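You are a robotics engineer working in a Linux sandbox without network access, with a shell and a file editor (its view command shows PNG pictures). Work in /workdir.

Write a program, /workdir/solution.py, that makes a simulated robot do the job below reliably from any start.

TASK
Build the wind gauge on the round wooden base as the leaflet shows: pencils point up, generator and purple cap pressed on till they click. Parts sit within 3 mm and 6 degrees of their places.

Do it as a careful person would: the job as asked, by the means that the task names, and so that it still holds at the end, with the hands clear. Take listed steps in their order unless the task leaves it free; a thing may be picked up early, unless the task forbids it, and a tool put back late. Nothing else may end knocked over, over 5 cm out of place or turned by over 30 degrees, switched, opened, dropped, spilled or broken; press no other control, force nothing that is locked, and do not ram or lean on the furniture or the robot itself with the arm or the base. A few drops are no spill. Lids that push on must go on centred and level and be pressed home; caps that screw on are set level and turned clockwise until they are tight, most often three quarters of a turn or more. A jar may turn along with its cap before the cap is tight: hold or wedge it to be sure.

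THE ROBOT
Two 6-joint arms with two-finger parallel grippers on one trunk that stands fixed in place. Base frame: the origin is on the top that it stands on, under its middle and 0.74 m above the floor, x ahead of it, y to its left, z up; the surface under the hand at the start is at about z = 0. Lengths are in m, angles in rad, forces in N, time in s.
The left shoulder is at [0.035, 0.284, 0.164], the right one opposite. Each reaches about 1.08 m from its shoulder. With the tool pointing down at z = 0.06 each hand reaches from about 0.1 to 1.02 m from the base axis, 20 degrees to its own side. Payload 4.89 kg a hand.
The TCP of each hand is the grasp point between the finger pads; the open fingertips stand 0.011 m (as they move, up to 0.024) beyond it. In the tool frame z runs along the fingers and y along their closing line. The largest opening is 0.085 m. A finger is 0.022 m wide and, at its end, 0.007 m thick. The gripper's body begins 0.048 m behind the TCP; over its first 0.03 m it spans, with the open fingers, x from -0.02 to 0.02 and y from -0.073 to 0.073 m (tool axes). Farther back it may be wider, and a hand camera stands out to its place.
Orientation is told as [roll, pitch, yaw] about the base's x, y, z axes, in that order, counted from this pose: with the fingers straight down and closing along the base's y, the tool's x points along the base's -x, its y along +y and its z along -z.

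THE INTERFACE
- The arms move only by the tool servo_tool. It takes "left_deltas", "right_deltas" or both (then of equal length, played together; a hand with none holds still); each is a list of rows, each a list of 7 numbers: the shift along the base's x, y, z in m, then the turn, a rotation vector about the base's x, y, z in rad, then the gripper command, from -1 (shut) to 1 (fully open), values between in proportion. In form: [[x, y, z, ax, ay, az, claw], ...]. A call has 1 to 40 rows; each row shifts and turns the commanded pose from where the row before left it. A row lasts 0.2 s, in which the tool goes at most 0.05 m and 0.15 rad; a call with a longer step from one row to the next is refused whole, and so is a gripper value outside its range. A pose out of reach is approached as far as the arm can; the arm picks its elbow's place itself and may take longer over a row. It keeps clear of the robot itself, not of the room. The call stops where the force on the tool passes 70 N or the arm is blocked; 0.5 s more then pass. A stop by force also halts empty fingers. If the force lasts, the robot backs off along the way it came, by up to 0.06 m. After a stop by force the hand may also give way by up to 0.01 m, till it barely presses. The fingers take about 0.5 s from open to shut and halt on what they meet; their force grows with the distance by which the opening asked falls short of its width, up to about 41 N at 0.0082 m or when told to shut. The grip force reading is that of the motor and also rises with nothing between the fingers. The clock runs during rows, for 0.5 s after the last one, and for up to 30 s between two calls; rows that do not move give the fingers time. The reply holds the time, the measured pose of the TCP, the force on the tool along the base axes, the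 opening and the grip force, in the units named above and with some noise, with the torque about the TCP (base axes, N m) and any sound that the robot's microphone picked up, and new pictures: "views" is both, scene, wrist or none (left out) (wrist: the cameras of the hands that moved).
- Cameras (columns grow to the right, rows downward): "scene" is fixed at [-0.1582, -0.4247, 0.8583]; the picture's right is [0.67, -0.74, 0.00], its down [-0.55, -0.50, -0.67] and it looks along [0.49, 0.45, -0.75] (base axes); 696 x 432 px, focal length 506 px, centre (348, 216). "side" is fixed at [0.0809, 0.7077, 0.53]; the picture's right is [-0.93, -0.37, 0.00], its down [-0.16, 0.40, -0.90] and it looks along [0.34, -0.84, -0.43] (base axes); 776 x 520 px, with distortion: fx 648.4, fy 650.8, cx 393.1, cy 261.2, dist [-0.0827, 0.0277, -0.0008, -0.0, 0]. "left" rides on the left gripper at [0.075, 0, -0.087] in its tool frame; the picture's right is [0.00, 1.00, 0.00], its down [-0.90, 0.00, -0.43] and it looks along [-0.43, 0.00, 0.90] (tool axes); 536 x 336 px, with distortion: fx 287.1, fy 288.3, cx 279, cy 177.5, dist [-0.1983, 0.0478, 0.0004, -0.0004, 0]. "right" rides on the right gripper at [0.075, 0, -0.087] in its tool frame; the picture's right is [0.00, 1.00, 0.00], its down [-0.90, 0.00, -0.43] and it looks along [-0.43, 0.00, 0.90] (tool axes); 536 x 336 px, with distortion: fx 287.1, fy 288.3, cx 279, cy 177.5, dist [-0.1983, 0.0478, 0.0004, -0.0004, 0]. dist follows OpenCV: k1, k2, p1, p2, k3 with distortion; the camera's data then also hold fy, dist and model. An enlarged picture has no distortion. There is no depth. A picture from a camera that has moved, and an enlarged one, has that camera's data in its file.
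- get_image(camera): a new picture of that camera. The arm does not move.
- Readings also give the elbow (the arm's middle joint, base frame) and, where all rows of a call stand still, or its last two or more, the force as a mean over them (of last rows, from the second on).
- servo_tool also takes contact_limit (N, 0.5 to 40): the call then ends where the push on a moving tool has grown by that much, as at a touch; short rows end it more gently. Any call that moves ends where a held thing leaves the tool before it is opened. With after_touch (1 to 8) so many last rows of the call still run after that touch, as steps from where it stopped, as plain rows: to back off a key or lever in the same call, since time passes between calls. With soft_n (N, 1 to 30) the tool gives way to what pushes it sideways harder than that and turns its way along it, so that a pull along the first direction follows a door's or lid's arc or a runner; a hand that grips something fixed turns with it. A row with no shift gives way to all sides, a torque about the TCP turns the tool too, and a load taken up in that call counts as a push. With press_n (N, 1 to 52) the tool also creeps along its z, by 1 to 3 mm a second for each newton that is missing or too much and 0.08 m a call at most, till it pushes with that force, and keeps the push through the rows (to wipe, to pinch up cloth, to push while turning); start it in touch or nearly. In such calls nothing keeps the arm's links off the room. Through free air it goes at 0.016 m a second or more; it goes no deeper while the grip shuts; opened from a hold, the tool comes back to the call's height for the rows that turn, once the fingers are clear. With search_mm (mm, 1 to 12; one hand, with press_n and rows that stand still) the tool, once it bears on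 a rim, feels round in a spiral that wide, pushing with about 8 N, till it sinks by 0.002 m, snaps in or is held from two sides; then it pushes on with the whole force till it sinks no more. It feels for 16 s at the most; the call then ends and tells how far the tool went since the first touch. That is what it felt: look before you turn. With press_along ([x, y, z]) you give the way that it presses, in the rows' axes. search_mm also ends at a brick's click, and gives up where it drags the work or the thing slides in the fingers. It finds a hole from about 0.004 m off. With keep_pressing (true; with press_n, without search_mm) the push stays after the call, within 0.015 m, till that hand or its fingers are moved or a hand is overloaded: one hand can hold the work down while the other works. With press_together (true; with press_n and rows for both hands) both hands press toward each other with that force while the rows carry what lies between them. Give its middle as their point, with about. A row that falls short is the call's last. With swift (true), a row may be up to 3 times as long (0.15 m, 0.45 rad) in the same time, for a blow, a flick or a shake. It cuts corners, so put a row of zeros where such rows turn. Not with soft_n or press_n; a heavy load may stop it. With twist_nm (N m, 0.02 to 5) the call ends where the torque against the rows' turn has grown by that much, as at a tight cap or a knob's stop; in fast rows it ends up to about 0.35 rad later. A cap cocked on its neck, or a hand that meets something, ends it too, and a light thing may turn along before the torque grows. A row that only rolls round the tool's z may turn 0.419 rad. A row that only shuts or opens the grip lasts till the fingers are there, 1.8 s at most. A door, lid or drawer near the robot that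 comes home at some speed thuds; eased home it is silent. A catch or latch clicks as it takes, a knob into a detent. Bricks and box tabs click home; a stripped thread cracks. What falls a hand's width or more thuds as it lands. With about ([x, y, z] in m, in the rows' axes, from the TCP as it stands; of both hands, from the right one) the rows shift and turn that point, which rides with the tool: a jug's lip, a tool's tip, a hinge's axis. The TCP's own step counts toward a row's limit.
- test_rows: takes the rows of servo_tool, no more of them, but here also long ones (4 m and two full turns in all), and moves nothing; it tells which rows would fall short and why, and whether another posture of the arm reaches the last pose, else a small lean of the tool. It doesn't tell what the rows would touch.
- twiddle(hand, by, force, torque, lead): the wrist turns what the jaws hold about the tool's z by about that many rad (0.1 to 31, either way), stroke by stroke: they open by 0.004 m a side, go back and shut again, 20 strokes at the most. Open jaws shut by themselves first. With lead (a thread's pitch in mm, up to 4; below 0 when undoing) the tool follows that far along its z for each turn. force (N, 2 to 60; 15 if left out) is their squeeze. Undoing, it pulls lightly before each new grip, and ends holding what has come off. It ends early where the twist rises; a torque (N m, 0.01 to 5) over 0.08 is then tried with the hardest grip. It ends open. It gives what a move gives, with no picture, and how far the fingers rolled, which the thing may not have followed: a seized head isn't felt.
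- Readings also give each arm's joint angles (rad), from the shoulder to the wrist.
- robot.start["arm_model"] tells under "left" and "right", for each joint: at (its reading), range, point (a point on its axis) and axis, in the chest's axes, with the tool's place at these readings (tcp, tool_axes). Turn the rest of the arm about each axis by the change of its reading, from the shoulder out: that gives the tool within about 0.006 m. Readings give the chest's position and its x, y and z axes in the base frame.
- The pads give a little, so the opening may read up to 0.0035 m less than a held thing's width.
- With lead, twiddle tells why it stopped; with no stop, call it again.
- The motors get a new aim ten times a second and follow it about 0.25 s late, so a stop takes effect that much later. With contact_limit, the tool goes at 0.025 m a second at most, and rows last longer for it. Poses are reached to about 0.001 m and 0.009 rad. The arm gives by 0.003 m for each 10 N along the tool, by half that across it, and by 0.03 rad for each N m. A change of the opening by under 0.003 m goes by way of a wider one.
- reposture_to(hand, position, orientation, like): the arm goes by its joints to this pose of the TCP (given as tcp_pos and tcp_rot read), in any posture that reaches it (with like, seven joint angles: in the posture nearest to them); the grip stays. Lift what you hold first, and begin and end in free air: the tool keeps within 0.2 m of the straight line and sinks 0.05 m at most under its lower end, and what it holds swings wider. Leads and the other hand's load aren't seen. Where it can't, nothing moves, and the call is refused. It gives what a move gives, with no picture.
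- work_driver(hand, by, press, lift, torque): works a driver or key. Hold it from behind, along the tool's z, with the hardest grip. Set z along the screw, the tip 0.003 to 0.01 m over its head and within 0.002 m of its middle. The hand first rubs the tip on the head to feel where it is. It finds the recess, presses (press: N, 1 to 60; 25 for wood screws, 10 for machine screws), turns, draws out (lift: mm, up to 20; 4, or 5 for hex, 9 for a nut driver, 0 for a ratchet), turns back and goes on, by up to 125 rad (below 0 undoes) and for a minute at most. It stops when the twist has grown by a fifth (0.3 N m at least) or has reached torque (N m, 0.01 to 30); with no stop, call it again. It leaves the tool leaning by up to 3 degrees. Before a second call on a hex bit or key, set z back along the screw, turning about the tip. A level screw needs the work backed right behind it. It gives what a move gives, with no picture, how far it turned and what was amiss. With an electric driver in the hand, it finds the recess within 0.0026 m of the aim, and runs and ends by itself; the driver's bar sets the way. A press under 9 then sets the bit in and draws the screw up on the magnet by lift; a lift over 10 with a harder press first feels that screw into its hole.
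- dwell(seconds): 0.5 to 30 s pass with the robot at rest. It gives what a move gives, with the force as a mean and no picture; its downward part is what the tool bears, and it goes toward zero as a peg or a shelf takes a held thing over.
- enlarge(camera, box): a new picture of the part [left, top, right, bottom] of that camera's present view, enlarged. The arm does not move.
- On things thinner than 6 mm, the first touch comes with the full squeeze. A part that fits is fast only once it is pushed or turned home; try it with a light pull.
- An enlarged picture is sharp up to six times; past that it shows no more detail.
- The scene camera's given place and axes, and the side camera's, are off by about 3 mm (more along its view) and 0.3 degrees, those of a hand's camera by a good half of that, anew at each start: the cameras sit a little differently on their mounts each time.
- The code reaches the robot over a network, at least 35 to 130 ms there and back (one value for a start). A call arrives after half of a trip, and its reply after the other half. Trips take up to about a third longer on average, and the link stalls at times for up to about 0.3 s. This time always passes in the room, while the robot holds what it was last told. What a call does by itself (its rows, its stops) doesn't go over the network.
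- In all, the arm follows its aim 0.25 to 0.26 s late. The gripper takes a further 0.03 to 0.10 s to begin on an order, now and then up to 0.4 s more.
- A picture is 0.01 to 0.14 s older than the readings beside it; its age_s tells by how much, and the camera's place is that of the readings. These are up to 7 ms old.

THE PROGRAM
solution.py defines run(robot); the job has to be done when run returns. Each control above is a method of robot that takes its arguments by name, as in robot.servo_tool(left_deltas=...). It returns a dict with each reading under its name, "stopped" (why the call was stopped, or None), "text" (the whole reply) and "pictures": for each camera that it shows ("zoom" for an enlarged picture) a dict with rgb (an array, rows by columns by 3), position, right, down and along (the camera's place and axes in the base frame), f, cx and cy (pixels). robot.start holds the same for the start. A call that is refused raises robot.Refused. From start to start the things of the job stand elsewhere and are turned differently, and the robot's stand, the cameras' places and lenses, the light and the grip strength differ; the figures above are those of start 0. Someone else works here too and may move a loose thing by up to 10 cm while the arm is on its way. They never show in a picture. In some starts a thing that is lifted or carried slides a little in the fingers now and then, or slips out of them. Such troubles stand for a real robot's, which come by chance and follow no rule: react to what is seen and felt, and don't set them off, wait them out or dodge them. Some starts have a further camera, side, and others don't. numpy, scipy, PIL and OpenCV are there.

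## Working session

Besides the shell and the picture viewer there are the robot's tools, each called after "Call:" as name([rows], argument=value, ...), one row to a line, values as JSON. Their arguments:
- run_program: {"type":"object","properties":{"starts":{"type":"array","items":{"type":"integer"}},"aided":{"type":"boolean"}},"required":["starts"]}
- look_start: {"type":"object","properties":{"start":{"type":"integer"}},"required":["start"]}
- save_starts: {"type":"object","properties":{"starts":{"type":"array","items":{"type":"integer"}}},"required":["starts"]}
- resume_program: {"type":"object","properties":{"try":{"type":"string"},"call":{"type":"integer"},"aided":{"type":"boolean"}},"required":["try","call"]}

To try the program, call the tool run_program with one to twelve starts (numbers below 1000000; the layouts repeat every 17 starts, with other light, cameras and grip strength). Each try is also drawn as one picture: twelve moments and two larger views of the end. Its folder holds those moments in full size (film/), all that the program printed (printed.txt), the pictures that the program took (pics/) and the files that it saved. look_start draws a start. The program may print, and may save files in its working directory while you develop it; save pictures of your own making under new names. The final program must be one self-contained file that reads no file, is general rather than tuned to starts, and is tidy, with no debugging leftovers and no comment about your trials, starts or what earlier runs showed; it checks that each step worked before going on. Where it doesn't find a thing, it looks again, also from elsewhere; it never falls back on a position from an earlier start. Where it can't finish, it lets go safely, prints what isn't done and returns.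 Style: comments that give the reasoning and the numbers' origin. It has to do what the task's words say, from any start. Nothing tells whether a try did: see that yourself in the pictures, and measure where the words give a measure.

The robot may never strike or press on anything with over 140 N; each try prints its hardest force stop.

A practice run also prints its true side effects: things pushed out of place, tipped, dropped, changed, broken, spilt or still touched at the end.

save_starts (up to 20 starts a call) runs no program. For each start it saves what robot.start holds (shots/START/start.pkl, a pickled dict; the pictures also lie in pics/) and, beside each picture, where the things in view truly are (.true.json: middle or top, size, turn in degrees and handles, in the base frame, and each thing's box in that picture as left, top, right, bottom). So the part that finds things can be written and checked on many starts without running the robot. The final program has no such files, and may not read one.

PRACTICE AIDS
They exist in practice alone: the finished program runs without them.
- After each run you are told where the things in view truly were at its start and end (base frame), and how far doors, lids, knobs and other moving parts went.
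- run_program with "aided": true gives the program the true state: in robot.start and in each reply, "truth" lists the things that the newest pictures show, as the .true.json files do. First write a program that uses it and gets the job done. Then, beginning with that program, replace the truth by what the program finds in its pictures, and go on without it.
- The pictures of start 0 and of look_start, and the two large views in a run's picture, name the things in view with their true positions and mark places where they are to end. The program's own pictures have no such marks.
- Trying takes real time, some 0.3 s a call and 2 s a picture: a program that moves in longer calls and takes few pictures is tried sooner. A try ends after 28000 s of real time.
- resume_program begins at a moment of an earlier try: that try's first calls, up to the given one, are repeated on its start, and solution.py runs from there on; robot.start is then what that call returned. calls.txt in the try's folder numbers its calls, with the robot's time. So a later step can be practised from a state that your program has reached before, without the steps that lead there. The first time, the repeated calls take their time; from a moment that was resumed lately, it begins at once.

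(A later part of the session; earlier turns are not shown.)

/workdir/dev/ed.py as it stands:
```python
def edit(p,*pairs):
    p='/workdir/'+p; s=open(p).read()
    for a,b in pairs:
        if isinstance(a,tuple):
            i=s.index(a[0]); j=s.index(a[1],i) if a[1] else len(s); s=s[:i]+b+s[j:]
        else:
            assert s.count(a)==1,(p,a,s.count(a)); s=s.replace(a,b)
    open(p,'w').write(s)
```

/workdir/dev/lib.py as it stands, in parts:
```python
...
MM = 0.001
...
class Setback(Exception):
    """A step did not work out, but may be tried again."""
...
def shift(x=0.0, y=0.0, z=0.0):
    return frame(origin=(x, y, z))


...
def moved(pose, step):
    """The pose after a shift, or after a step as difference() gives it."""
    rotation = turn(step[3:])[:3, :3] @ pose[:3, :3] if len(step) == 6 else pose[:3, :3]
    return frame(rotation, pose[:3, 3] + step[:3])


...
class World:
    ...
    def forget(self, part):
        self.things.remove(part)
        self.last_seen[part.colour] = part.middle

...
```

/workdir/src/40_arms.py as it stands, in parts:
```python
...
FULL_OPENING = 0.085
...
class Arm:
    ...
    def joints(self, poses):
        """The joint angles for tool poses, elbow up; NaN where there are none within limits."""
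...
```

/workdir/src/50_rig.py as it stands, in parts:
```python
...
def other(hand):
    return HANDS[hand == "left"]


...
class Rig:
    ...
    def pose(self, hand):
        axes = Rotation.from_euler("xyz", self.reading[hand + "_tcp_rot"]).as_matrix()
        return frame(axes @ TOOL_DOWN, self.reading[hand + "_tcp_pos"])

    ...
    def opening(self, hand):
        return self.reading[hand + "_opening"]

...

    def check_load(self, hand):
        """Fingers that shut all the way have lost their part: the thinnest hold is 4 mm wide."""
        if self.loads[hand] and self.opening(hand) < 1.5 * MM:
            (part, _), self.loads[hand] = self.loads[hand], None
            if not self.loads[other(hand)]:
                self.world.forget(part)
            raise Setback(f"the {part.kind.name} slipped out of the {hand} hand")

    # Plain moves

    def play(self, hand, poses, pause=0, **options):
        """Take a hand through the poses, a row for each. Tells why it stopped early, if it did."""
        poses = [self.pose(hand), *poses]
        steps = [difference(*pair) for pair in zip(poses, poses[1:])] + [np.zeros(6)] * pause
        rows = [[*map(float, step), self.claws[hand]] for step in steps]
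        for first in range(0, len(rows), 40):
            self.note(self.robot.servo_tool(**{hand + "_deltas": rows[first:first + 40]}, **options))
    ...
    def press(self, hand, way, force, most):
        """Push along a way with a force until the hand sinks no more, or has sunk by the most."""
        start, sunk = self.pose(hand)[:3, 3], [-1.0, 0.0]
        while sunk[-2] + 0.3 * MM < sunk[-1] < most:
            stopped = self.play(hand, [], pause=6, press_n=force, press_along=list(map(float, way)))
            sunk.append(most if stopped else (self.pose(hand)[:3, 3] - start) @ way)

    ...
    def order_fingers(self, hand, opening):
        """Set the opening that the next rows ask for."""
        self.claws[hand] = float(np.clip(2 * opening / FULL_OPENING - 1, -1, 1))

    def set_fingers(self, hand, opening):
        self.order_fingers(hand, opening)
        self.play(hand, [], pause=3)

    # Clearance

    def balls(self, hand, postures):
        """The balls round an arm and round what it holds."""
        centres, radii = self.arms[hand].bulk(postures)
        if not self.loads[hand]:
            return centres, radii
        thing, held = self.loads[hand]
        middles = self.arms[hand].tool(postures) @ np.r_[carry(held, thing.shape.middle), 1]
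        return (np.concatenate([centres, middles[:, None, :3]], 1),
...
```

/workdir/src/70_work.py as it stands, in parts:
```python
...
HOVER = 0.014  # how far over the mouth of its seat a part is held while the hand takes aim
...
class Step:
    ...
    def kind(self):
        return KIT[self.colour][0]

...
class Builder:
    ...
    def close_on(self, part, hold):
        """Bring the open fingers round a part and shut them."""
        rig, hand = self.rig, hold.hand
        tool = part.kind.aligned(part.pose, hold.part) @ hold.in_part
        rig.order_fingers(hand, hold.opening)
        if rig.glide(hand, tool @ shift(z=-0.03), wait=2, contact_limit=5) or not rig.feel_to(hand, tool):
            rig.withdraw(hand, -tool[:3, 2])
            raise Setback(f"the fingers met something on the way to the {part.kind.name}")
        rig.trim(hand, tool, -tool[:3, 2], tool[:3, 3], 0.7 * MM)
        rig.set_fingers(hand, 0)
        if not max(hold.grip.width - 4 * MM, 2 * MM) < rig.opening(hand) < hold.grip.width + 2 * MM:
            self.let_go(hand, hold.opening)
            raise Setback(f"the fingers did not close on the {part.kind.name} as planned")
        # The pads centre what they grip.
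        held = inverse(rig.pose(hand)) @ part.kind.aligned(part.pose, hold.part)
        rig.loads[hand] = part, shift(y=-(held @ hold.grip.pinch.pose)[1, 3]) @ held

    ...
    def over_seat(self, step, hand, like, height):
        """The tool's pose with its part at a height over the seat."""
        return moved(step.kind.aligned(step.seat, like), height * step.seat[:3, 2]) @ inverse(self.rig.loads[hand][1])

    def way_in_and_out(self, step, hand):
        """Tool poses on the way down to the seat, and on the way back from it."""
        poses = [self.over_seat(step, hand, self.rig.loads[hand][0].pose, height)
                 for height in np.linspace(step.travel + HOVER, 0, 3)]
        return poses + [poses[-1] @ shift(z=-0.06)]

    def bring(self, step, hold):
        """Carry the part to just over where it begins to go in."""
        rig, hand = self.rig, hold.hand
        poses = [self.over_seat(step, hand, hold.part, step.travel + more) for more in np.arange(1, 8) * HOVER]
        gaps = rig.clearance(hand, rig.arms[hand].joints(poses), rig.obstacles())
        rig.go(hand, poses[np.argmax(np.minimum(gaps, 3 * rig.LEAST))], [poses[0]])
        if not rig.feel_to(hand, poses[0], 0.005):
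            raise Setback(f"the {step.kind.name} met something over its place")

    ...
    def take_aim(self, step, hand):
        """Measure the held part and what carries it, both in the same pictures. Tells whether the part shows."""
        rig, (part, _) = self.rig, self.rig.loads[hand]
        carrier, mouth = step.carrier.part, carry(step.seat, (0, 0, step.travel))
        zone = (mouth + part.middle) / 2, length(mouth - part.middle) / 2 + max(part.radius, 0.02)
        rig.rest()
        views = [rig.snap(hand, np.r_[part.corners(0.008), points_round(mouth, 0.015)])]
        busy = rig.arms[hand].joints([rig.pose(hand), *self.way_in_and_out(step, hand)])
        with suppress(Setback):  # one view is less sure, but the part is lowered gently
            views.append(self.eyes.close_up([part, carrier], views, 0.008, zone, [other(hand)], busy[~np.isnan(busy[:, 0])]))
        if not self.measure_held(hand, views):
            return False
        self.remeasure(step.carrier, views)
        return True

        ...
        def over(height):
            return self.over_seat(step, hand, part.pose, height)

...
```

View /tmp/o.png

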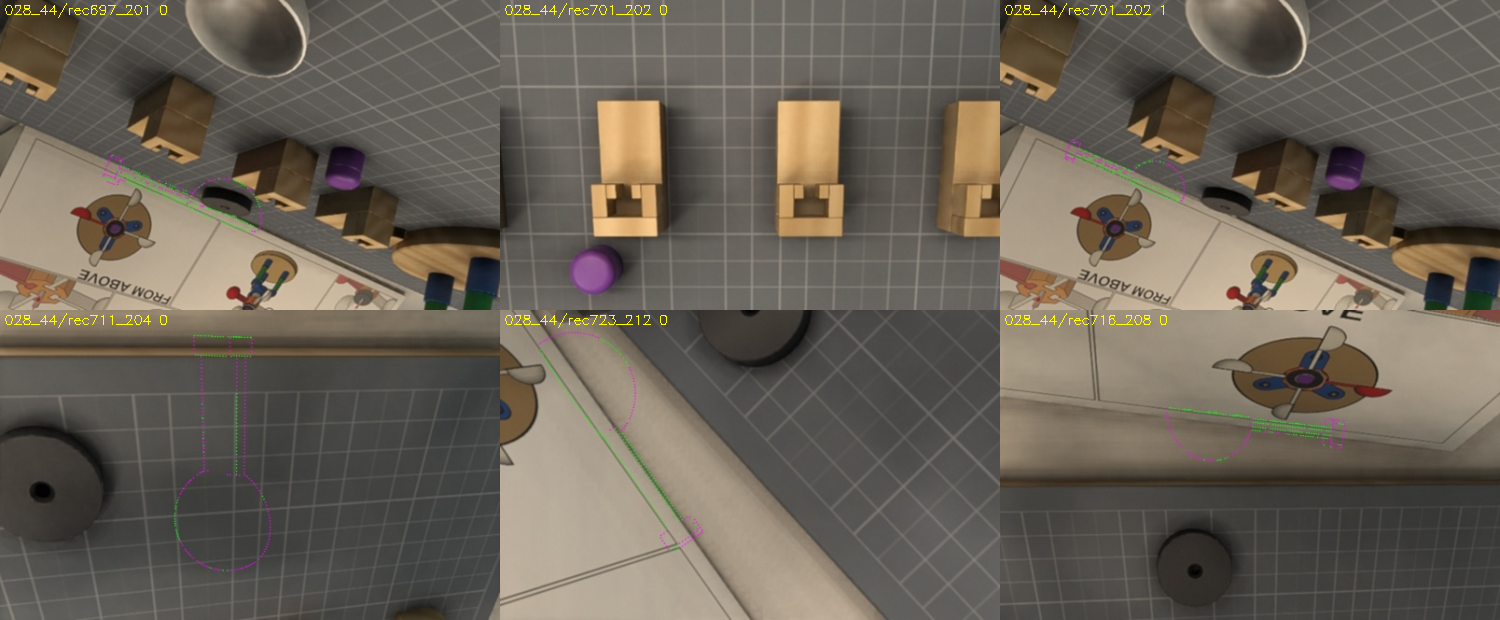

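```bash
cd /workdir && sed -n 1,364p src/45_vision.py
```

```text
# --------------------------------------------------------------------------------------------
# Measuring in pictures

def camera_frame(picture):
    axes = Rotation.from_matrix(np.c_[picture["right"], picture["down"], picture["along"]])
    return frame(axes.as_matrix(), picture["position"])


def sample(image, pixels):
    """The image's values at an array [rows, columns, 2] of pixel positions."""
    return cv2.remap(image, np.float32(pixels), None, cv2.INTER_LINEAR, borderMode=cv2.BORDER_REPLICATE)


def relative_slopes(rgb):
    """The colours' gradients along x and y, relative to the brightness there."""
    scale = 8 * (cv2.GaussianBlur(rgb.max(2), (0, 0), 6) + 40)[..., None]
    return [cv2.Sobel(rgb, -1, dx, 1 - dx) / scale for dx in (1, 0)]


def clearness(rise):
    """How sure an edge with that relative gradient is, from 0 to 1."""
    excess = np.maximum(rise - 0.004, 0)  # 0.004 is the grain's share
    return excess / (excess + 0.015)


# Hue (degrees), saturation and brightness, least and most: what the parts show under warm and
# cold, dim and glaring light, with some room to spare.
TINTS = {"red": ((-15, 0.5, 0.1), (10, 1, 1)), "orange": ((11, 0.56, 0.1), (33, 1, 1)),
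         "yellow": ((28, 0.42, 0.1), (55, 1, 1)), "green": ((105, 0.3, 0.1), (165, 1, 1)),
         "blue": ((205, 0.36, 0.1), (235, 1, 1)), "purple": ((258, 0.24, 0.1), (320, 1, 1)),
         "white": ((-20, 0, 0.28), (340, 0.3, 1)), "metal": ((-20, 0, 0.12), (340, 0.3, 1)),
         "black": ((-20, 0, 0), (340, 0.35, 0.36)), "wood": ((22, 0.2, 0.15), (55, 0.6, 1))}
GREYS = ("white", "metal", "black")


def shades(colour):
    """The colours that one can be mistaken for."""
    return next(family for family in (GREYS, ("wood", "yellow", "orange"), (colour,)) if colour in family)


def grown(mask, pixels):
    size = 2 * int(np.ceil(pixels)) + 1
    return cv2.dilate(np.uint8(mask), cv2.getStructuringElement(cv2.MORPH_ELLIPSE, (size, size))) > 0


def distinct(spots, along, cell):
    """One of each bunch of edge points that a picture can't tell apart, by place and direction."""
    directions = np.round(np.arctan2(along[:, 1], along[:, 0]) * 3 / np.pi) % 3
    return np.sort(np.unique(np.c_[np.round(spots / cell), directions] @ (1 << 22, 4, 1), return_index=True)[1])


def in_sight(points, eye, arms, blockers):
    """Which of the points neither an arm (tool pose, opening, balls) nor a blocker hides from the eye."""
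    shown = np.ones(len(points), bool)
    for tool, opening, centres, radii in arms:
        along = np.clip(unit(points - eye) @ (centres - eye).T, 0, length(points - eye)[:, None])
        shown &= np.all(length(centres - eye) ** 2 - along ** 2 > radii ** 2, 1)
        middles, halves = gripper_boxes(opening)
        count = 6 if length(eye - tool[:3, 3]) < 0.125 else 10  # a camera doesn't see itself
        middles = np.r_[middles[:count], middles[:count] * (1, -1, 1)]
        halves = np.tile(halves[:count], (2, 1)) + 0.8 * MM
        local = carry(inverse(tool), points)[:, None]
        enter, leave = box_crossing(local - middles, carry(inverse(tool), eye) - local, halves)
        shown &= ~np.any(enter < np.minimum(leave, 1), 1)
    for thing in blockers:
        if shown.any():
            back = inverse(thing.pose)
            shown[shown] = ~thing.shape.hides(carry(back, points[shown]), carry(back, eye))
    return shown


class View:
    """An enlarged picture (which has no distortion), with its camera and where the arms were."""
    interest = np.ones((1, 1), np.float32)  # how much the edges count at each pixel

    def __init__(self, picture, hand, mount, mount_error, arms):
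        self.rgb = np.float32(picture["rgb"])
        self.hand, self.arms = hand, arms
        # The picture's axes have more digits than the tool's. But its place is off by an amount
        # that doesn't turn with the hand, so the place is taken from the TCP's.
        self.told = camera_frame(picture)
        self.told[:3, 3] = arms[HANDS.index(hand)][0][:3, 3] - self.told[:3, :3] @ inverse(mount)[:3, 3]
        self.camera = self.told @ mount_error
        # The given centre counts from the picture's corner, array indices from a pixel's middle.
        self.focal, self.centre = picture["f"], np.array([picture["cx"], picture["cy"]]) - 0.5

    @property
    def eye(self):
        return self.camera[:3, 3]

    @cached_property
    def slopes(self):
        return [slope * self.interest[..., None] for slope in relative_slopes(cv2.GaussianBlur(self.rgb, (0, 0), 1.0))]

    def without_lines(self, scale):
        """The picture without the mat's grid, whose lines are 0.6 mm wide; scale is in pixels a metre."""
        return cv2.morphologyEx(self.rgb, cv2.MORPH_OPEN, np.ones((2 * int(0.6 * MM * scale) + 3,) * 2))

    @cached_property
    def hsv(self):
        hsv = cv2.cvtColor(cv2.GaussianBlur(self.rgb, (0, 0), 0.8) / 256, cv2.COLOR_RGB2HSV)
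        hsv[..., 0] = (hsv[..., 0] + 20) % 360 - 20
        return hsv

    def tinted(self, colours):
        return np.any([cv2.inRange(self.hsv, *TINTS[colour]) for colour in colours], 0)

    def within(self, mask):
        """The same picture, in which only the edges within a mask count."""
        view = copy(self)
        vars(view).pop("slopes", None)
        view.interest = self.interest * mask
        return view

    def only(self, colours):
        return self.within(grown(self.tinted(colours), 1 + self.focal / 250))

    def silhouette(self, things, margin):
        """The pixels that things cover, with a margin round them."""
        rows, columns = self.rgb.shape[:2]
        covered = np.zeros((rows, columns), bool)
        for thing in things:
            pixels, depths = self.project(thing.points())
            if depths.min() > 0.02:
                mask = np.zeros((rows + 2, columns + 2), bool)
                mask[tuple(np.clip(pixels + 1.5, 0, (columns + 1, rows + 1)).astype(int).T[::-1])] = True
                covered |= grown(mask[1:-1, 1:-1], 1 + (margin + MM) * self.focal / depths.mean())
        return covered

    def project(self, points):
        local = carry(inverse(self.camera), points)
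        return self.centre + self.focal * local[..., :2] / local[..., 2:], local[..., 2]

    def rays(self, pixels):
        flat = (np.asarray(pixels) - self.centre) / self.focal
        return unit(np.concatenate([flat, np.ones_like(flat[..., :1])], -1) @ self.camera[:3, :3].T)

    def on_level(self, pixels, height):
        """The points at that height which the pixels show."""
        rays = self.rays(pixels)
        return self.eye + rays * ((height - self.eye[2]) / rays[..., 2:])

    def shows(self, points, blockers=()):
        """Which of the points are in the picture, and hidden neither by an arm nor by a blocker."""
        pixels, depths = self.project(points)
        shown = (depths > 0) & np.all((pixels > 3) & (pixels < np.subtract(self.rgb.shape[1::-1], 4)), 1)
        shown[shown] = in_sight(points[shown], self.eye, self.arms, blockers)
        return shown

    def edges_of(self, shape, pose, blockers=()):
        """The points and tangents, in the shape's frame, of the edges that this picture shows."""
        points, normals, tangents = shape.edges(carry(inverse(pose), self.eye))
        shown = self.shows(carry(pose, points + 0.1 * MM * normals), blockers)
        points, tangents = points[shown], tangents[shown]
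        pixels, ahead = (self.project(carry(pose, each))[0] for each in (points, points + MM * tangents))
        kept = distinct(pixels, ahead - pixels, 3)
        return points[kept], tangents[kept]

    def match(self, points, tangents, reach):
        """Seek each model edge within reach in the picture, across its direction.

        Returns how far off it is found (in metres at its distance), how clear it is there
        (0 to 1), and the direction in space in which that offset counts.
        """
        pixels, depths = self.project(points)
        along = unit(self.project(points + 0.1 * MM * tangents)[0] - pixels)
        across = along[:, ::-1] * (1, -1)
        span = max(reach * self.focal / np.median(depths), 2.0)
        steps = np.linspace(-span, span, 2 * int(np.ceil(span)) + 3)
        dx, dy = (sample(slope, pixels[:, None] + steps[:, None] * across[:, None]) for slope in self.slopes)
        rise, skew = (length(dx * way[:, :1, None] + dy * way[:, 1:, None]) for way in (across, along))
        before, here, after = rise[:, :-2], rise[:, 1:-1], rise[:, 2:]
        offsets = steps[1:-1] + (steps[1] - steps[0]) * np.clip(
            (before - after) / np.minimum(2 * (before - 2 * here + after), -1e-9), -0.5, 0.5)
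        clear = clearness(here - 1.5 * skew[:, 1:-1]) * ((here > before) & (here >= after))
        best = np.arange(len(points)), np.argmax(clear * np.exp(-2 * (offsets / span) ** 2), 1)
        flat = (pixels - self.centre) / self.focal
        ways = np.c_[across, -np.sum(across * flat, 1)] @ self.camera[:3, :3].T
        return offsets[best] * depths / self.focal, clear[best], ways


class Cutout:
    """The surroundings of a spot in a picture, turned to face the spot and scaled to cells."""
    BINS = 12  # of an edge's direction

    def __init__(self, view, spot, radius, cell):
        self.spot, self.cell, self.count = spot, cell, int(radius / cell) + 2
        self.distance = length(spot - view.eye)
        self.axes = (swing(view.camera[:3, 2], spot - view.eye) @ view.camera)[:3, :3]
        self.eye = view.eye
        cells = np.moveaxis(np.mgrid[-self.count:self.count + 1, -self.count:self.count + 1][::-1], 0, -1)
        grid = spot + cell * cells @ self.axes[:, :2].T
        scale = view.focal / self.distance
        plain = view.without_lines(scale) if cell > 0.7 * MM else view.rgb
        smooth = cv2.GaussianBlur(plain, (0, 0), max(0.7, 0.55 * cell * scale))
        pixels = view.project(grid)[0]
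        self.rgb = sample(smooth, pixels)
        coarse = view.shows(grid[::3, ::3].reshape(-1, 3)).reshape(grid[::3, ::3].shape[:2])
        self.shown = np.kron(coarse, np.ones((3, 3), bool))[:len(grid), :len(grid)]
        self.maps = self.edge_maps(cells + self.count, self.shown * sample(view.interest, pixels))

    def edge_maps(self, pixels, interest):
        """For each direction, how clearly an edge that runs across it passes near each cell."""
        dx, dy = relative_slopes(self.rgb)
        xx, xy, yy = (np.sum(a * b, 2) for a, b in ((dx, dx), (dx, dy), (dy, dy)))
        rise, angle = np.sqrt(np.hypot(xx - yy, 2 * xy)), np.arctan2(2 * xy, xx - yy) / 2
        across = np.stack([np.cos(angle), np.sin(angle)], -1)
        crest = (rise >= sample(rise, pixels + across)) & (rise > sample(rise, pixels - across))
        clear = clearness(rise) * crest * interest
        apart = np.abs((angle / np.pi * self.BINS - np.arange(self.BINS)[:, None, None] + self.BINS / 2)
                       % self.BINS - self.BINS / 2)
        lines = np.float32(clear * np.clip(2 - apart, 0, 1))
        return np.array([np.minimum(2.7 * cv2.GaussianBlur(each, (0, 0), 1.1), 1) for each in lines])

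    def template(self, points, tangents):
        """The rows of cells (map, down, right), counted from the middle, that edges fall on."""
        local, along = (points - self.eye) @ self.axes, tangents @ self.axes
        flat = local[..., :2] / local[..., 2:]
        along = along[..., :2] - flat * along[..., 2:]
        bins = np.round(np.arctan2(along[..., 0], -along[..., 1]) / np.pi * self.BINS) % self.BINS
        return np.concatenate([bins[..., None], np.round(flat[..., ::-1] * self.distance / self.cell)], -1).astype(int)

    def scores(self, cells, reach):
        """The mean of the maps over each template's cells, for all shifts within reach."""
        steps = int(reach / self.cell)
        windows = np.lib.stride_tricks.sliding_window_view(self.maps, (2 * steps + 1,) * 2, (1, 2))
        down, right = np.moveaxis(np.clip(cells[..., 1:] + self.count - steps, 0, 2 * (self.count - steps)), -1, 0)
        return windows[cells[..., 0], down, right].mean(-3)

    def best_shift(self, scores):
        """The shift in space that belongs to the highest of the scores."""
        cells = np.array(np.unravel_index(np.argmax(scores), scores.shape)) - len(scores) // 2
        return self.axes[:, :2] @ cells[::-1] * self.cell


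# Turns to try, in units of their spread: none, and some strewn evenly (by a sequence of
# irrational steps) over twice the spread.
TRIAL_TURNS = 4 * ((0.5 + np.arange(60)[:, None] * 1.22074408 ** -np.arange(1, 4)) % 1 - 0.5)


def nudge(shape, pose, views, reach, firmness, blockers=()):
    """The pose, shifted and turned to where the shape's edges as a whole match all the pictures best."""
    spot, radius, cell = carry(pose, shape.middle), length(shape.half), max(reach / 14, 0.35 * MM)
    shifts = np.moveaxis(np.mgrid[-14:15, -14:15, -14:15], 0, -1).reshape(29, -1, 3) * reach / 14
    weights, axes = np.linalg.eigh(firmness[3:, 3:])
    spreads = np.minimum(weights ** -0.5, 0.5 * reach / radius)
    trials = TRIAL_TURNS[:int(2 * np.prod(1 + spreads * radius / cell))]
    twists = trials * spreads @ axes.T
    rotations = Rotation.from_rotvec(twists).as_matrix().transpose(0, 2, 1)
    # A change has to be worth a few edge points, and more where the pose is firmly known.
    total = np.float32(-np.sum((shifts @ firmness[:3, :3] / 2 + 4 * shifts / reach ** 2) * shifts, -1)
                       - np.sum(trials ** 2, 1)[:, None, None] / 2)
    for view in views:
        points, tangents = view.edges_of(shape, pose, blockers)
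        if len(points) > 10:
            cut, some = Cutout(view, spot, radius + 2 * reach, cell), slice(None, None, len(points) // 200 + 1)
            templates = cut.template((carry(pose, points[some]) - spot) @ rotations + spot,
                                     tangents[some] @ pose[:3, :3].T @ rotations)
            places = np.float32(shifts @ cut.axes[:, :2] / cell + int(reach / cell))
            total += [len(points) * sample(cut.scores(cells, reach), places) for cells in templates]
    twist, *place = np.unravel_index(np.argmax(total), total.shape)
    return shift(*spot + shifts[tuple(place)]) @ turn(twists[twist]) @ shift(*-spot) @ pose


def stiffness(shifts, turns, axes=np.eye(3)):
    """How firmly a pose is known, from the spreads of its shifts and turns along the given axes."""
    both = np.kron(np.eye(2), axes)
    return both @ np.diag(1 / np.r_[np.ones(3) * shifts, np.ones(3) * turns] ** 2) @ both.T


EDGE_SPREAD = 0.4 * MM  # taken as one edge point's error; neighbours err together, hence so large


def edge_equations(view, pose, points, tangents, reach):
    """Weighted linear equations for the step that brings the edges onto the picture's."""
    points = carry(pose, points)
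    offsets, clear, ways = view.match(points, tangents @ pose[:3, :3].T, reach)
    weights = np.sqrt(clear / (1 + (3 * offsets / reach) ** 2)) / EDGE_SPREAD
    return points, ways * weights[:, None], offsets * weights


def settle(shape, pose, views, width, firmness, blockers):
    """Draw the shape's edges onto the pictures' edges, from within a width of them."""
    prior = pose
    for stage, width in enumerate(np.geomspace(width, 0.6 * MM, 10)):
        if stage % 4 == 0:
            seen = [(view, *view.edges_of(shape, pose, blockers)) for view in views]
        left, right = firmness.copy(), firmness @ difference(pose, prior)
        for view, points, tangents in seen:
            if len(points):
                points, ways, offsets = edge_equations(view, pose, points, tangents, width)
                rows = np.c_[ways, np.cross(points - pose[:3, 3], ways)]
                left, right = left + rows.T @ rows, right + rows.T @ offsets
        # The damping holds what the edges don't tell, such as a round part's turn about its axis.
        pose = moved(pose, np.linalg.solve(left + stiffness(0.002, 0.05), right))
    return pose


def fit(shape, pose, views, reach, firmness, blockers=()):
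    """The pose within reach of the given one at which the shape's edges lie on the pictures' edges."""
    near = min(reach, 5 * MM)
    found = settle(shape, nudge(shape, pose, views, near, firmness, blockers), views,
                   np.clip(near / 2, 1.2 * MM, 2 * MM), firmness, blockers)
    if reach > near:  # a wide search is coarse, so it has to do clearly better
        rival = fit(shape, nudge(shape, pose, views, reach, firmness, blockers), views, near, firmness, blockers)
        if 0.9 * evidence(shape, rival, views, blockers) > evidence(shape, found, views, blockers) + 5:
            return rival
    return found


def support(shape, pose, views, blockers=()):
    """For each picture, how well each edge point that should show in it is borne out (0 to 1)."""
    found = []
    for view in views:
        points, tangents = view.edges_of(shape, pose, blockers)
        if len(points) == 0:
            found.append(np.zeros(0))
            continue
        points = carry(pose, points)
        offsets, clear, _ = view.match(points, tangents @ pose[:3, :3].T, 0.8 * MM)
        slack = 0.25 * MM + 0.7 * view.project(points)[1] / view.focal
        found.append(np.minimum(2 * clear, 1) * np.exp(-0.5 * (offsets / slack) ** 2))
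    return found


def evidence(shape, pose, views, blockers=()):
    """The count of edge points that are borne out, less the share of all that chance would give."""
    return np.sum(np.concatenate(support(shape, pose, views, blockers)) - 0.35)


def calibrate(shape, pose, views, blockers=()):
    """Fit a shape's pose together with the errors of the cameras' mounts.

    A mount's error turns with its hand while the shape stays, so pictures from many sides
    tell them apart. Corrects the views; returns the pose and the errors.
    """
    errors = {hand: np.eye(4) for hand in HANDS}
    # The robot's notes put a hand camera's error at a few millimetres and tenths of a degree.
    firmness = np.diag(np.r_[np.diag(stiffness(0.02, 0.5)), np.tile(np.diag(stiffness(0.003, 0.3 * DEG)), 2)])
    seen = []
    for view in views:  # each picture gets a pose of its own, to match its edges from
        view.camera = view.told
        own = fit(shape, pose, [view], 10 * MM, stiffness(0.006, 0.5 * DEG), blockers)
        local, tangents = view.edges_of(shape, own, blockers)
        points, ways, offsets = edge_equations(view, own, local, tangents, 0.6 * MM)
        ways = ways @ view.told[:3, :3]
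        seen.append((view, local, ways, offsets + np.sum(ways * carry(inverse(view.told), points), 1)))
    for _ in range(4):
        left = firmness.copy()
        right = firmness @ np.concatenate([np.zeros(6)] + [difference(errors[h], np.eye(4)) for h in HANDS])
        for view, local, ways, levels in seen:
            points, outside = carry(inverse(view.camera) @ pose, local), ways @ view.camera[:3, :3].T
            rows, first = np.zeros((len(points), 18)), 6 + 6 * HANDS.index(view.hand)
            rows[:, :6] = np.c_[outside, np.cross(local @ pose[:3, :3].T, outside)]
            rows[:, first:first + 6] = -np.c_[ways, np.cross(points, ways)]
            left, right = left + rows.T @ rows, right + rows.T @ (levels - np.sum(ways * points, 1))
        step = np.linalg.solve(left, right).reshape(3, 6)
        pose = moved(pose, step[0])
        errors = {hand: moved(errors[hand], change) for hand, change in zip(HANDS, step[1:])}
        for view in views:
            view.camera = view.told @ errors[view.hand]
    return pose, errors
```

```bash
cd /workdir && sed -n 1,150p src/30_parts.py; cat dev/ld.py | head -40
```

```text
# --------------------------------------------------------------------------------------------
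# The kit. All sizes were measured in close-ups taken with the hand cameras. In its own frame a
# part stands as it does in the finished gauge, with z up from its underside.

POSTS = repeated([(0, 36)], 3)  # where the three pencils stand
ROUND = 24                      # a round part counts as having this many like sides


class Pinch:
    """Two opposite faces or lines of a part that the pads can close on.

    The patch that both pads touch is given by its middle and its half sizes across and along
    the way down. The cost says how much worse than the best such a hold is.
    """

    def __init__(self, closing, down, width, middle, across, along, cost=0.0):
        self.pose = frame(np.c_[np.cross(closing, down), closing, down], np.multiply(middle, MM))
        self.width, self.cost = width * MM, cost
        self.spots = MM * np.array([(x, 0, z) for x in np.linspace(-across, across, int(across) + 2)
                                    for z in np.linspace(-along, along, int(4 * along) + 2)])


def side_pinch(width, z0, z1, bearing=90, across=0, cost=0.0):
    """A pinch across a part's axis, between two heights; the bearing is in degrees."""
    return Pinch(turn(Z, bearing * DEG)[:3, 0], -Z, width, (0, 0, (z0 + z1) / 2), across, (z1 - z0) / 2, cost)


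class Kind:
    """A sort of thing: its colour, its shape, how often it repeats round z and how it is held."""

    def __init__(self, name, colours, solids, sides=1, pinches=(), reversible=False):
        self.name, self.solids = name, solids
        self.colour, *self.trimmings = colours.split()
        self.sides, self.pinches, self.reversible = sides, pinches, reversible

    @cached_property
    def shape(self):
        return Shape(*self.solids)

    @cached_property
    def symmetries(self):
        """The turns that leave the thing as it is."""
        turns = [turn(Z, 2 * np.pi * i / self.sides) for i in range(self.sides)]
        over = shift(*self.shape.middle) @ turn(Y, np.pi) @ shift(*-self.shape.middle)
        return np.array(turns + [each @ over for each in turns if self.reversible])

    def aligned(self, pose, like):
        """Among the poses that look like the given one, the nearest to another."""
        poses = pose @ self.symmetries
        pose = poses[np.argmax(np.einsum("nij,ij->n", poses[:, :3, :3], like[:3, :3]))]
        if self.sides == ROUND:
            pose = frame((swing(like[:3, 2], pose[:3, 2]) @ like)[:3, :3], pose[:3, 3])
        return pose


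def bevelled(half_width, bevel):
    """The section of a scoop's handle or tab: 14 high, with the lower corners cut."""
    side = [(half_width - bevel, -7), (half_width, bevel - 7), (half_width, 7)]
    return side + [(-x, y) for x, y in side[::-1]]


T_SLOT = [(10, -2.35), (5.4, -2.35), (5.4, -5.4), (0, -5.4), (0, 5.4), (5.4, 5.4), (5.4, 2.35), (10, 2.35)]
ALONG_X = frame(np.c_[Y, Z, X])

BASE = Kind("base", "wood blue", [
    lathe([(0, 0), (62, 0), (62, 11.4), (61.4, 12), (0, 12)]),
    *(lathe([(4.1, 12), (9, 12), (9, 32), (5.3, 32), (4.1, 30.8)], shift(*post * MM)) for post in POSTS)], 3)
SOCKETS = Kind("sockets", "blue", BASE.solids[1:], 3)
# A pencil is 6.9 across its flats and 8 across its corners; it turns by itself to suit the pads.
PENCIL = Kind("pencil", "yellow wood", [
    lathe([(0, 0), (3.75, 0), (3.75, 72), (0.1, 88), (0, 88)])], ROUND, [side_pinch(7.4, 1, 71, across=2)])
SLEEVE = Kind("sleeve", "green", [
    lathe([(4.3, 1), (5.4, 0), (7.45, 0), (7.45, 40), (5.4, 40), (4.3, 39)])], ROUND,
    [side_pinch(15, 1, 39)], reversible=True)
DECK = Kind("deck", "blue", [
    prism(repeated(arc(10, 0, 180, POSTS[0], 12) + arc(20, 120, 180, step=12), 3), 0, 8,
          holes=[circle(4.5, post) for post in POSTS]),
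    lathe([(12.3, 8), (16.3, 8), (16.3, 20), (13.3, 20), (12.3, 19)])], 3,
    [side_pinch(32.6, 9, 19.5, bearing) for bearing in (0, 15, 30, 45)]
    + [Pinch(X, -Z, 20, (0, 28, 4), 8, 3.5, cost=1.5)])
GENERATOR = Kind("generator", "metal", [
    lathe([(0, 0), (11.7, 0), (11.7, 4), (11.9, 4), (11.9, 25.4), (11.3, 26), (5, 26), (5, 27.5), (2, 27.5),
           (2, 61.5), (1, 62.5), (0, 62.5)])], ROUND,
    [side_pinch(24, 1, 25), side_pinch(4, 36, 61, cost=2)])
HUB = Kind("hub", "orange", [
    prism(repeated([(18, -8.9), (18, 8.9)], 4), 0, 3, holes=[circle(2.25)]),
    prism(repeated([(18, -8.9), *np.add(T_SLOT, (8, 0)), (18, 8.9)], 4), 3, 17, holes=[circle(2.25)])], 4,
    [side_pinch(36, 3, 16.5, across=8), side_pinch(38, 3, 16.5, 45, across=6)])
# A scoop's x points out from the hub, from the back of its tab, and its y out of the bowl's mouth.
SCOOP = Kind("scoop", "white", [
    prism(bevelled(5, 1.2), 0, 4.8, ALONG_X), prism(bevelled(2, 1.2), 4.8, 37.5, ALONG_X),
    lathe(arc(17, -90, 0) + [(17, 0.5), (16, 0.5)] + arc(16, 0, -90),
          shift(53.5 * MM, 2 * MM) @ turn(X, -90 * DEG))], 1,
    [Pinch(Y, -Z, 4, (23, 0, 0.5), 11, 5.5), Pinch(Z, -Y, 14, (2.4, 0, 0), 2.2, 3.8),
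     Pinch(Z, -Y, 14, (21, 0, 0), 12, 1, cost=0.5)]
    # The pads hold the bowl by its rim alone; from lower down it squirts out.
    + [Pinch(turn(Y, angle * DEG)[:3, 2], -Y, 34, (53.5, 1.5, 0), 2, 1, cost=0.8) for angle in (-44, -22, 0, 22, 44)])
DISC = Kind("disc", "black", [
    lathe([(2.25, 1.1), (3.4, 0), (16.9, 0), (16.9, 8), (3.4, 8), (2.25, 6.9)])], ROUND,
    [side_pinch(34, 0.5, 7.5), Pinch(Z, -X, 8, (10, 0, 0), 8, 5, cost=1)], reversible=True)
CAP = Kind("cap", "purple", [
    lathe([(2.1, 1), (3.2, 0), (8, 0), *arc(2.5, 0, 90, (5.5, 12.5), 12), (0, 15), (0, 10), (2.1, 10)])], ROUND,
    [side_pinch(16, 3, 12.5)])
KIT = {"yellow": (PENCIL, 3), "green": (SLEEVE, 3), "blue": (DECK, 1), "metal": (GENERATOR, 1),
       "orange": (HUB, 1), "red": (SCOOP, 1), "white": (SCOOP, 3), "black": (DISC, 1), "purple": (CAP, 1)}

# The wooden fixtures on the mat, which the fingers have to keep clear of.
HOLDER = Kind("holder", "wood", [lathe([(5.2, 0), (10, 0), (10, 20), (5.2, 20)])], ROUND)
PEG = Kind("peg", "wood", [lathe([(0, 0), (3.3, 0), (3.3, 14.5), (0, 14.5)])], ROUND)
STAND = Kind("stand", "wood", [
    prism(rectangle(0, 42, -10, 10), 0, 14),
    prism([(0, -10), (16, -10), *np.add(T_SLOT, (6, 0)), (16, 10), (0, 10)], 14, 27)])
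STOPS = Kind("stops", "wood", [prism(rectangle(-12, 12, -70, -63), 0, 7, turn(Z, angle * DEG))
                               for angle in (0, 120, 240)], 3)


class Thing:
    """A part or a fixture, and where it is believed to be."""

    def __init__(self, kind, pose, colour=None, loose=False):
        self.kind, self.shape, self.pose = kind, kind.shape, pose
        self.colour, self.loose = colour or kind.colour, loose
        self.evidence = 0.0  # on which it was recognised

    @property
    def colours(self):
        return self.colour, *self.kind.trimmings

    @property
    def middle(self):
        return carry(self.pose, self.shape.middle)

    @property
    def radius(self):
        return length(self.shape.half)

    def box(self):
        return self.pose @ shift(*self.shape.middle), self.shape.half

    def corners(self, margin=0.0):
        signs = np.array(list(itertools.product((-1, 1), repeat=3)))
        return carry(self.pose, self.shape.middle + signs * (self.shape.half + margin))

    def points(self):
        return carry(self.pose, self.shape.points)

    def normals(self):
        return self.shape.normals @ self.pose[:3, :3].T


import sys,pickle,time,glob
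sys.path.insert(0,'/workdir/dev')
import os
_cwd=os.getcwd(); os.chdir('/tmp')
exec(compile(open('/workdir/dev/lib.py').read()+open('/workdir/dev/harness.py').read().split("CUR={}")[0],'/workdir/dev/lib.py','exec'))
os.chdir(_cwd)
from sheet import sheet
def ov(view,things,scale=2,crop=None,blockers=()):
    img=cv2.resize(np.uint8(view.rgb),None,fx=scale,fy=scale,interpolation=cv2.INTER_CUBIC); allp=[]
    for shape,pose in things:
        pts,tg=view.edges_of(shape,pose,blockers)
        if not len(pts): continue
        px=view.project(carry(pose,pts))[0]; allp.append(px)
        for p,q in zip(px,support(shape,pose,[view],blockers)[0]):
            cv2.circle(img,tuple(np.int32(((p+0.5)*scale-0.5)*16)),14,(255,0,255) if q<0.4 else (0,255,0),-1,cv2.LINE_AA,4)
    if crop and allp:
        allp=np.concatenate(allp); lo=np.maximum((allp.min(0)-crop)*scale,0).astype(int); hi=((allp.max(0)+crop)*scale).astype(int)
        img=img[lo[1]:hi[1],lo[0]:hi[0]]
    return img
def show(imgs,out='/tmp/o.png',cols=3,w=640,h=400): sheet([np.ascontiguousarray(np.uint8(i)[...,::-1]) for i in imgs],out,cols,w,h)
def survey(n): return load(f'/workdir/dev/survey{n}.pkl')
SURVEYS=[1,2,4,5,6,7,8,10,11,12,14,15,16]
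```

```bash
cd /workdir && cat > /tmp/e1.py <<'EOF'
from ed import edit
edit('src/50_rig.py',
(('    def check_load(self, hand):','    # Plain moves'),'''    def check_load(self, hand):
        """Fingers that come to the opening asked of them have lost their part."""
        empty = self.opening(hand) < (self.claws[hand] + 1) / 2 * FULL_OPENING + 1.5 * MM
        if self.loads[hand] and (empty or "left the tool" in str(self.reading.get("stopped"))):
            (part, held), self.loads[hand] = self.loads[hand], None
            if not self.loads[other(hand)]:
                self.world.forget(part)
            self.set_fingers(hand, min(self.opening(hand) + 0.014, self.IDLE_OPENING))  # it may still lie between them
            raise Setback(f"the {part.kind.name} slipped out of the {hand} hand")

'''),
("(part, held), self.loads[hand] = self.loads[hand], None","(part, _), self.loads[hand] = self.loads[hand], None"),
('''            stopped = self.play(hand, [], pause=6, press_n=force, press_along=list(map(float, way)))
''','''            # The rows move a little, for only then does a call end at a slip.
            poses = [moved(self.pose(hand), way * row * 0.1 * MM) for row in range(1, 7)]
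            stopped = self.play(hand, poses, press_n=force, press_along=list(map(float, way)))
'''),
('''    # Clearance
''','''    def squeeze(self, hand, width):
        """Close on a part of that width, with 20 to 35 N.

        Fingers that were told to shut would, after a slip, snap onto what the part was to go over.
        """
        self.set_fingers(hand, max(width - 7 * MM, width / 2) if width > 6 * MM else 0)

    # Clearance
'''))
edit('src/70_work.py',
("        rig.set_fingers(hand, 0)\n        if not max(hold.grip.width - 4 * MM, 2 * MM) < rig.opening(hand) < hold.grip.width + 2 * MM:",
 "        rig.squeeze(hand, hold.grip.width)\n        if not max(hold.grip.width - 4 * MM, 0.75 * hold.grip.width) < rig.opening(hand) < hold.grip.width + 2 * MM:"),
(('    def way_in_and_out(self','    def bring('),'''    def way_in_and_out(self, step, hand):
        """Tool poses on the way down to the seat and on the way back from it, as far as the arm can take them."""
        poses = [self.over_seat(step, hand, self.rig.loads[hand][0].pose, height)
                 for height in np.linspace(step.travel + HOVER, 0, 3)]
        poses = np.array([self.rig.pose(hand), *poses, poses[-1] @ shift(z=-0.06)])
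        return poses[~np.isnan(self.rig.arms[hand].joints(poses)[:, 0])]

'''),
("        busy = rig.arms[hand].joints([rig.pose(hand), *self.way_in_and_out(step, hand)])\n","        busy = rig.arms[hand].joints(self.way_in_and_out(step, hand))\n"),
("busy[~np.isnan(busy[:, 0])]","busy"))
EOF
dev/py /tmp/e1.py; cat src/40_arms.py | sed -n 1,168p; grep -v TEXT runs/028_start38/log.txt | sed -n '/===== scoop 1/,/Traceback/p' | cut -c1-170 | tail -22
```

```text
# --------------------------------------------------------------------------------------------
# The robot's geometry

TOOL_DOWN = np.diag([-1.0, 1, -1])  # the tool's axes at roll = pitch = yaw = 0
FULL_OPENING = 0.085


def tip_reach(opening):
    """How far the fingertips stand beyond the TCP.

    The fingers swing on links 57.5 mm long; that gives the 11 to 24 mm of the robot's notes.
    """
    return np.sqrt(0.0575 ** 2 - (opening / 2 - 0.0057) ** 2) - 0.033


def gripper_boxes(opening):
    """The hand as boxes (middles, half sizes) in the tool frame, for y >= 0; the pad comes first.

    The sizes are from the robot's notes and from pictures that one hand took of the other.
    """
    y, z = opening / 2 / MM, tip_reach(opening) / MM
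    limits = MM * np.array([
        (-11, 11, y, y + 7, z - 38, z),                    # pad
        (-8, 8, y + 6, y + 14, z - 38, z - 6),             # its backing
        (-15, 15, y, y + 20, z - 48, z - 33),              # knuckle
        (-20, 20, y + 1, y + 34, z - 58, z - 41),          # links
        (-20, 20, y + 1, max(55, y + 34), -50, z - 58),
        (-20, 20, -1, max(68, y + 31), -100, -48),         # palm and cranks
        (-38, 38, -1, 38, -150, -100),                     # body
        (-55, -30, -1, 17, -119, -80),                     # connector
        (63, 101, -1, 16, -115, -80),                      # camera
        (38, 70, -1, 5, -126, -100)])                      # its stalk
    return (limits[:, ::2] + limits[:, 1::2]) / 2, (limits[:, 1::2] - limits[:, ::2]) / 2


def gripper_distance(points, opening):
    """The distance of points in the tool frame to the hand."""
    middles, halves = gripper_boxes(opening)
    folded = np.array(points)
    folded[..., 1] = np.abs(folded[..., 1])
    return box_distance(folded[..., None, :] - middles, halves).min(-1)


@lru_cache(None)
def gripper_points(opening):
    """Points along the edges of the hand's boxes, in the tool frame."""
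    grid = np.array(list(itertools.product(np.linspace(-1, 1, 9), repeat=3)))
    wires = grid[np.sum(np.abs(grid) == 1, 1) >= 2]
    points = np.concatenate([middle + half * wires for middle, half in zip(*gripper_boxes(opening))])
    return np.r_[points, points * (1, -1, 1)]


class Arm:
    """Kinematics of one arm, and a chain of balls that wraps it.

    The lengths are those of robot.start["arm_model"]. The left arm is the mirror image of the
    right one, so all is worked out for a right arm and mirrored. The joint that never moves
    is left out.
    """
    UPPER, FORE, SIDE, WRIST, TOOL = 0.425, 0.392, 0.134, 0.1, 0.242
    # Within the joints' ranges; the fifth keeps 22 degrees from where the wrist's axes line up.
    LIMITS = np.array([(-2.8, 2.8), (-1.5, 1.8), (0.3, 2.8), (-1.0, 4.6), (0.38, 2.76), (-3.0, 3.0)])
    HAND_BALLS = np.array([(0, 0, -0.242, 0.044), (0, 0, -0.27, 0.042), (0, 0, -0.205, 0.042),
                           (0, 0, -0.165, 0.042), (0, 0, -0.122, 0.044), (-0.04, 0, -0.1, 0.028),
                           (0.083, 0, -0.098, 0.025), (0, 0.04, -0.07, 0.035),
                           (0, -0.04, -0.07, 0.035), (0, 0.025, -0.03, 0.03),
                           (0, -0.025, -0.03, 0.03), (0, 0.018, 0.006, 0.022),
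                           (0, -0.018, 0.006, 0.022)])
    SHOULDER_BALLS = 3
    COLUMN = slice(0, 4)          # the balls of the base, which stay put
    INNER = slice(0, 14)          # base, shoulder and upper arm
    FOREARM = slice(18, 25)
    OUTER = slice(26, None)       # wrist and hand
    HAND = slice(-9, None)
    LINKS = slice(0, -9)
    # The links count as bulkier than they look: test_rows keeps them further apart, and by touch
    # the forearm is 0.07 m in radius.
    BULK = MM * np.repeat([16, 20, 20, 30, 25, 32, 20, 7, 2], [4, 3, 7, 4, 7, 1, 1, 10, 7])

    def __init__(self, start, hand):
        self.base = np.add(start["arm_model"][hand]["point"][0], start["chest position"])
        self.mirror = np.array([1, -1 if hand == "left" else 1, 1])

    def joints(self, poses):
        """The joint angles for tool poses, elbow up; NaN where there are none within limits."""
        poses = np.reshape(poses, (-1, 4, 4))
        axes = poses[:, :3, :3] * self.mirror * self.mirror[:, None]
        wrist = (poses[:, :3, 3] - self.base) * self.mirror - self.TOOL * axes[:, :, 2]
        with np.errstate(invalid="ignore"):
            radius = np.hypot(wrist[:, 0], wrist[:, 1])
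            pan = np.arctan2(wrist[:, 1], wrist[:, 0]) - np.arcsin(self.SIDE / radius)
            rest = Rotation.from_rotvec(np.nan_to_num(-pan)[:, None] * Z).as_matrix() @ axes @ TOOL_DOWN
            pitch = np.arctan2(rest[:, 0, 2], rest[:, 2, 2])
            ahead = np.sqrt(radius ** 2 - self.SIDE ** 2) - self.WRIST * np.cos(pitch)
            up = wrist[:, 2] + self.WRIST * np.sin(pitch)
            elbow = np.arccos((ahead ** 2 + up ** 2 - self.UPPER ** 2 - self.FORE ** 2)
                              / (2 * self.UPPER * self.FORE))
            lift = np.arctan2(ahead, up) - np.arctan2(self.FORE * np.sin(elbow),
                                                      self.UPPER + self.FORE * np.cos(elbow))
            joints = np.c_[pan, lift, elbow, lift + elbow - pitch,
                           np.arccos(np.clip(-rest[:, 1, 2], -1, 1)),
                           -np.arctan2(rest[:, 1, 0], rest[:, 1, 1])]
        joints[~np.all((joints > self.LIMITS[:, 0]) & (joints < self.LIMITS[:, 1]), 1)] = np.nan
        return joints

    def skeleton(self, joints):
        """Tool poses; and elbow, first wrist joint, the link after it and the arm plane's normal."""
        pan, lift, elbow, bend, tilt, roll = np.reshape(joints, (-1, 6)).T
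        pitch = lift + elbow - bend
        ahead = np.c_[np.cos(pan), np.sin(pan), 0 * pan]
        side = np.cross(Z, ahead) * self.mirror

        def link(angle):
            return (np.sin(angle)[:, None] * ahead + np.cos(angle)[:, None] * Z) * self.mirror

        middle = self.base + self.UPPER * link(lift)
        wrist = middle + self.FORE * link(lift + elbow)
        onward = link(pitch + np.pi / 2)
        axes = (Rotation.from_rotvec(pan[:, None] * Z)
                * Rotation.from_euler("YXZ", np.c_[pitch, np.pi / 2 - tilt, -roll])).as_matrix()
        poses = np.tile(np.eye(4), (len(pan), 1, 1))
        poses[:, :3, :3] = axes @ TOOL_DOWN * self.mirror * self.mirror[:, None]
        poses[:, :3, 3] = wrist + self.SIDE * side + self.WRIST * onward + self.TOOL * poses[:, :3, 2]
        return poses, middle, wrist, onward, side

    def tool(self, joints):
        return self.skeleton(joints)[0]

    def balls(self, joints):
        """Centres [posture, ball, 3] and radii of the balls round the arm."""
        poses, elbow, wrist, onward, side = self.skeleton(joints)
        base = self.base + 0 * side
        chain = [(base - 0.13 * Z, 0.078)] + [(base + z * Z, 0.068) for z in (-0.07, -0.02, 0.025)]
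        chain += [(base + s * side, 0.066) for s in (0.06, 0.11, 0.155)]
        chain += [(base + 0.138 * side + s * (elbow - base), 0.06 if s < 0.2 else 0.054)
                  for s in np.arange(1, 8) / 8]
        chain += [(elbow + s * side, 0.066) for s in (0.155, 0.1, 0.05, 0.007)]
        chain += [(elbow + 0.007 * side + s * (wrist - elbow), 0.047) for s in np.arange(1, 8) / 8]
        chain += [(wrist + s * side, 0.045) for s in (-0.015, 0.03, 0.08, 0.134)]
        chain += [(wrist + self.SIDE * side + s * onward, 0.044) for s in (-0.022, 0.05)]
        hand = np.einsum("nij,kj->nki", poses[:, :3, :3], self.HAND_BALLS[:, :3]) + poses[:, None, :3, 3]
        centres, radii = zip(*chain)
        return np.concatenate([np.stack(centres, 1), hand], 1), np.r_[radii, self.HAND_BALLS[:, 3]]

    def bulk(self, joints):
        """The same balls, as large as they count where things are to be kept apart."""
        centres, radii = self.balls(joints)
        return centres, radii + self.BULK

    def own_clearance(self, centres, radii):
        """How far wrist and hand keep from the rest of their own arm, and from over its base."""
        pairs = (self.OUTER, self.INNER), (self.HAND, self.FOREARM)
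        # Within SIDE of the first axis, the arm would have to flip over.
        out = length((centres[:, -len(self.HAND_BALLS)] - self.base)[:, :2]) - self.SIDE - 0.03
        return np.min([out] + [ball_gap((centres[:, a], radii[a]), (centres[:, b], radii[b])) for a, b in pairs], 0)


def pooled(centres, radii):
    """The balls of several postures as those of one."""
    return centres.reshape(1, -1, 3), np.tile(radii, len(centres))


def ball_gap(one, other):
    """The least gap between two sets of balls, for each posture."""
    apart = length(one[0][:, :, None] - other[0][:, None])
    return (apart - one[1][:, None] - other[1]).min((1, 2))


     left w34 lean53 az176 tip[48.47  2.08 -4.86] gap4 so0.13 c1.4+2.2
     left w34 lean53 az22 tip[48.47  2.08 -4.86] gap4 so0.04 c3.0+2.2
 > pick
   #506 t1008.9 l 26r d[123.17  -8.51  17.67] c0.04 {} -> [ 277.5 -143.9  108.6] F[0.07, 0.07, 0.23] op44.2 
   fit508_153_scoop moved[ 0.01 -0.08  0.09  0.11  0.18  0.17] at[ 125.52 -128.97    4.84] tilt90.2 sc[0.78 0.8  0.67]
 > close_on
   #509 t1015.6 l 13r d[-73.38  28.42 -60.32] c-0.01 {'soft_n': 30, 'contact_limit': 5} -> [ 204.8 -115.9   48.6] F[0.1, -0.8, -0.1] op42.3 
   #510 t1018.0 l 9r d[-23.19   8.46 -18.5 ] c-0.01 {'soft_n': 30, 'contact_limit': 5} -> [ 181.8 -107.    30.2] F[-0.3, -0.6, 0.5] op42.3 
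   #511 t1019.4 l 3r d[0. 0. 0.] c-1.00 {} -> [ 181.8 -107.    30.1] F[-0.15, 0.39, 0.28] op33.6 
   #512 t1020.7 l 4r d[ 0.  0. 12.] c-1.00 {'soft_n': 30, 'contact_limit': 5} -> [ 181.8 -107.1   42.2] F[-0.2, -0.1, 0.0] op33.6 
   #513 t1022.5 l 6r d[ 0.  0. 50.] c-1.00 {'soft_n': 30} -> [ 181.5 -106.9   92.2] F[0.4, 0.8, 0.0] op33.6 
 > bring
   #514 t1024.2 r 5r d[63.5  27.47 -0.23] c0.04 {} -> [ 193.1 -651.6  396.1] F[0.32, 0.52, -0.42] op44.4 
   #515 t1031.0 l 31r d[167.5   -9.64 116.79] c-1.00 {} -> [ 349.9 -116.8  208.9] F[0.0, 0.23, -0.53] op33.6 
   #516 t1033.5 l 10r d[ -0.73   0.5  -42.01] c-1.00 {'soft_n': 30, 'contact_limit': 5} -> [ 348.7 -115.8  166.8] F[-0.6, -0.2, -0.3] op33.6 
 > take_aim
   #519 t1044.2 r 40r d[  88.66  537.63 -136.94] c0.04 {} -> [ 282.6 -113.9  259.4] F[0.7, 0.0, 0.2] op44.4 
   #520 t1045.0 r 1r d[0. 0. 0.] c0.04 {} -> [ 282.6 -114.   259.5] F[-0.16, -0.14, 0.08] op44.4 
   fit523_154_scoop moved[ 0.18  0.34  0.25  0.49 -2.11 -0.08] at[335.39 -52.25 157.72] tilt2.4 sc[0.6  0.84]
   fit523_155_hub moved[-0.29  0.13  0.26  0.12  0.09 -0.31] at[335.72 -44.67 119.92] tilt0.2 sc[0.73 0.78]
 > insert
Traceback (most recent call last):
```

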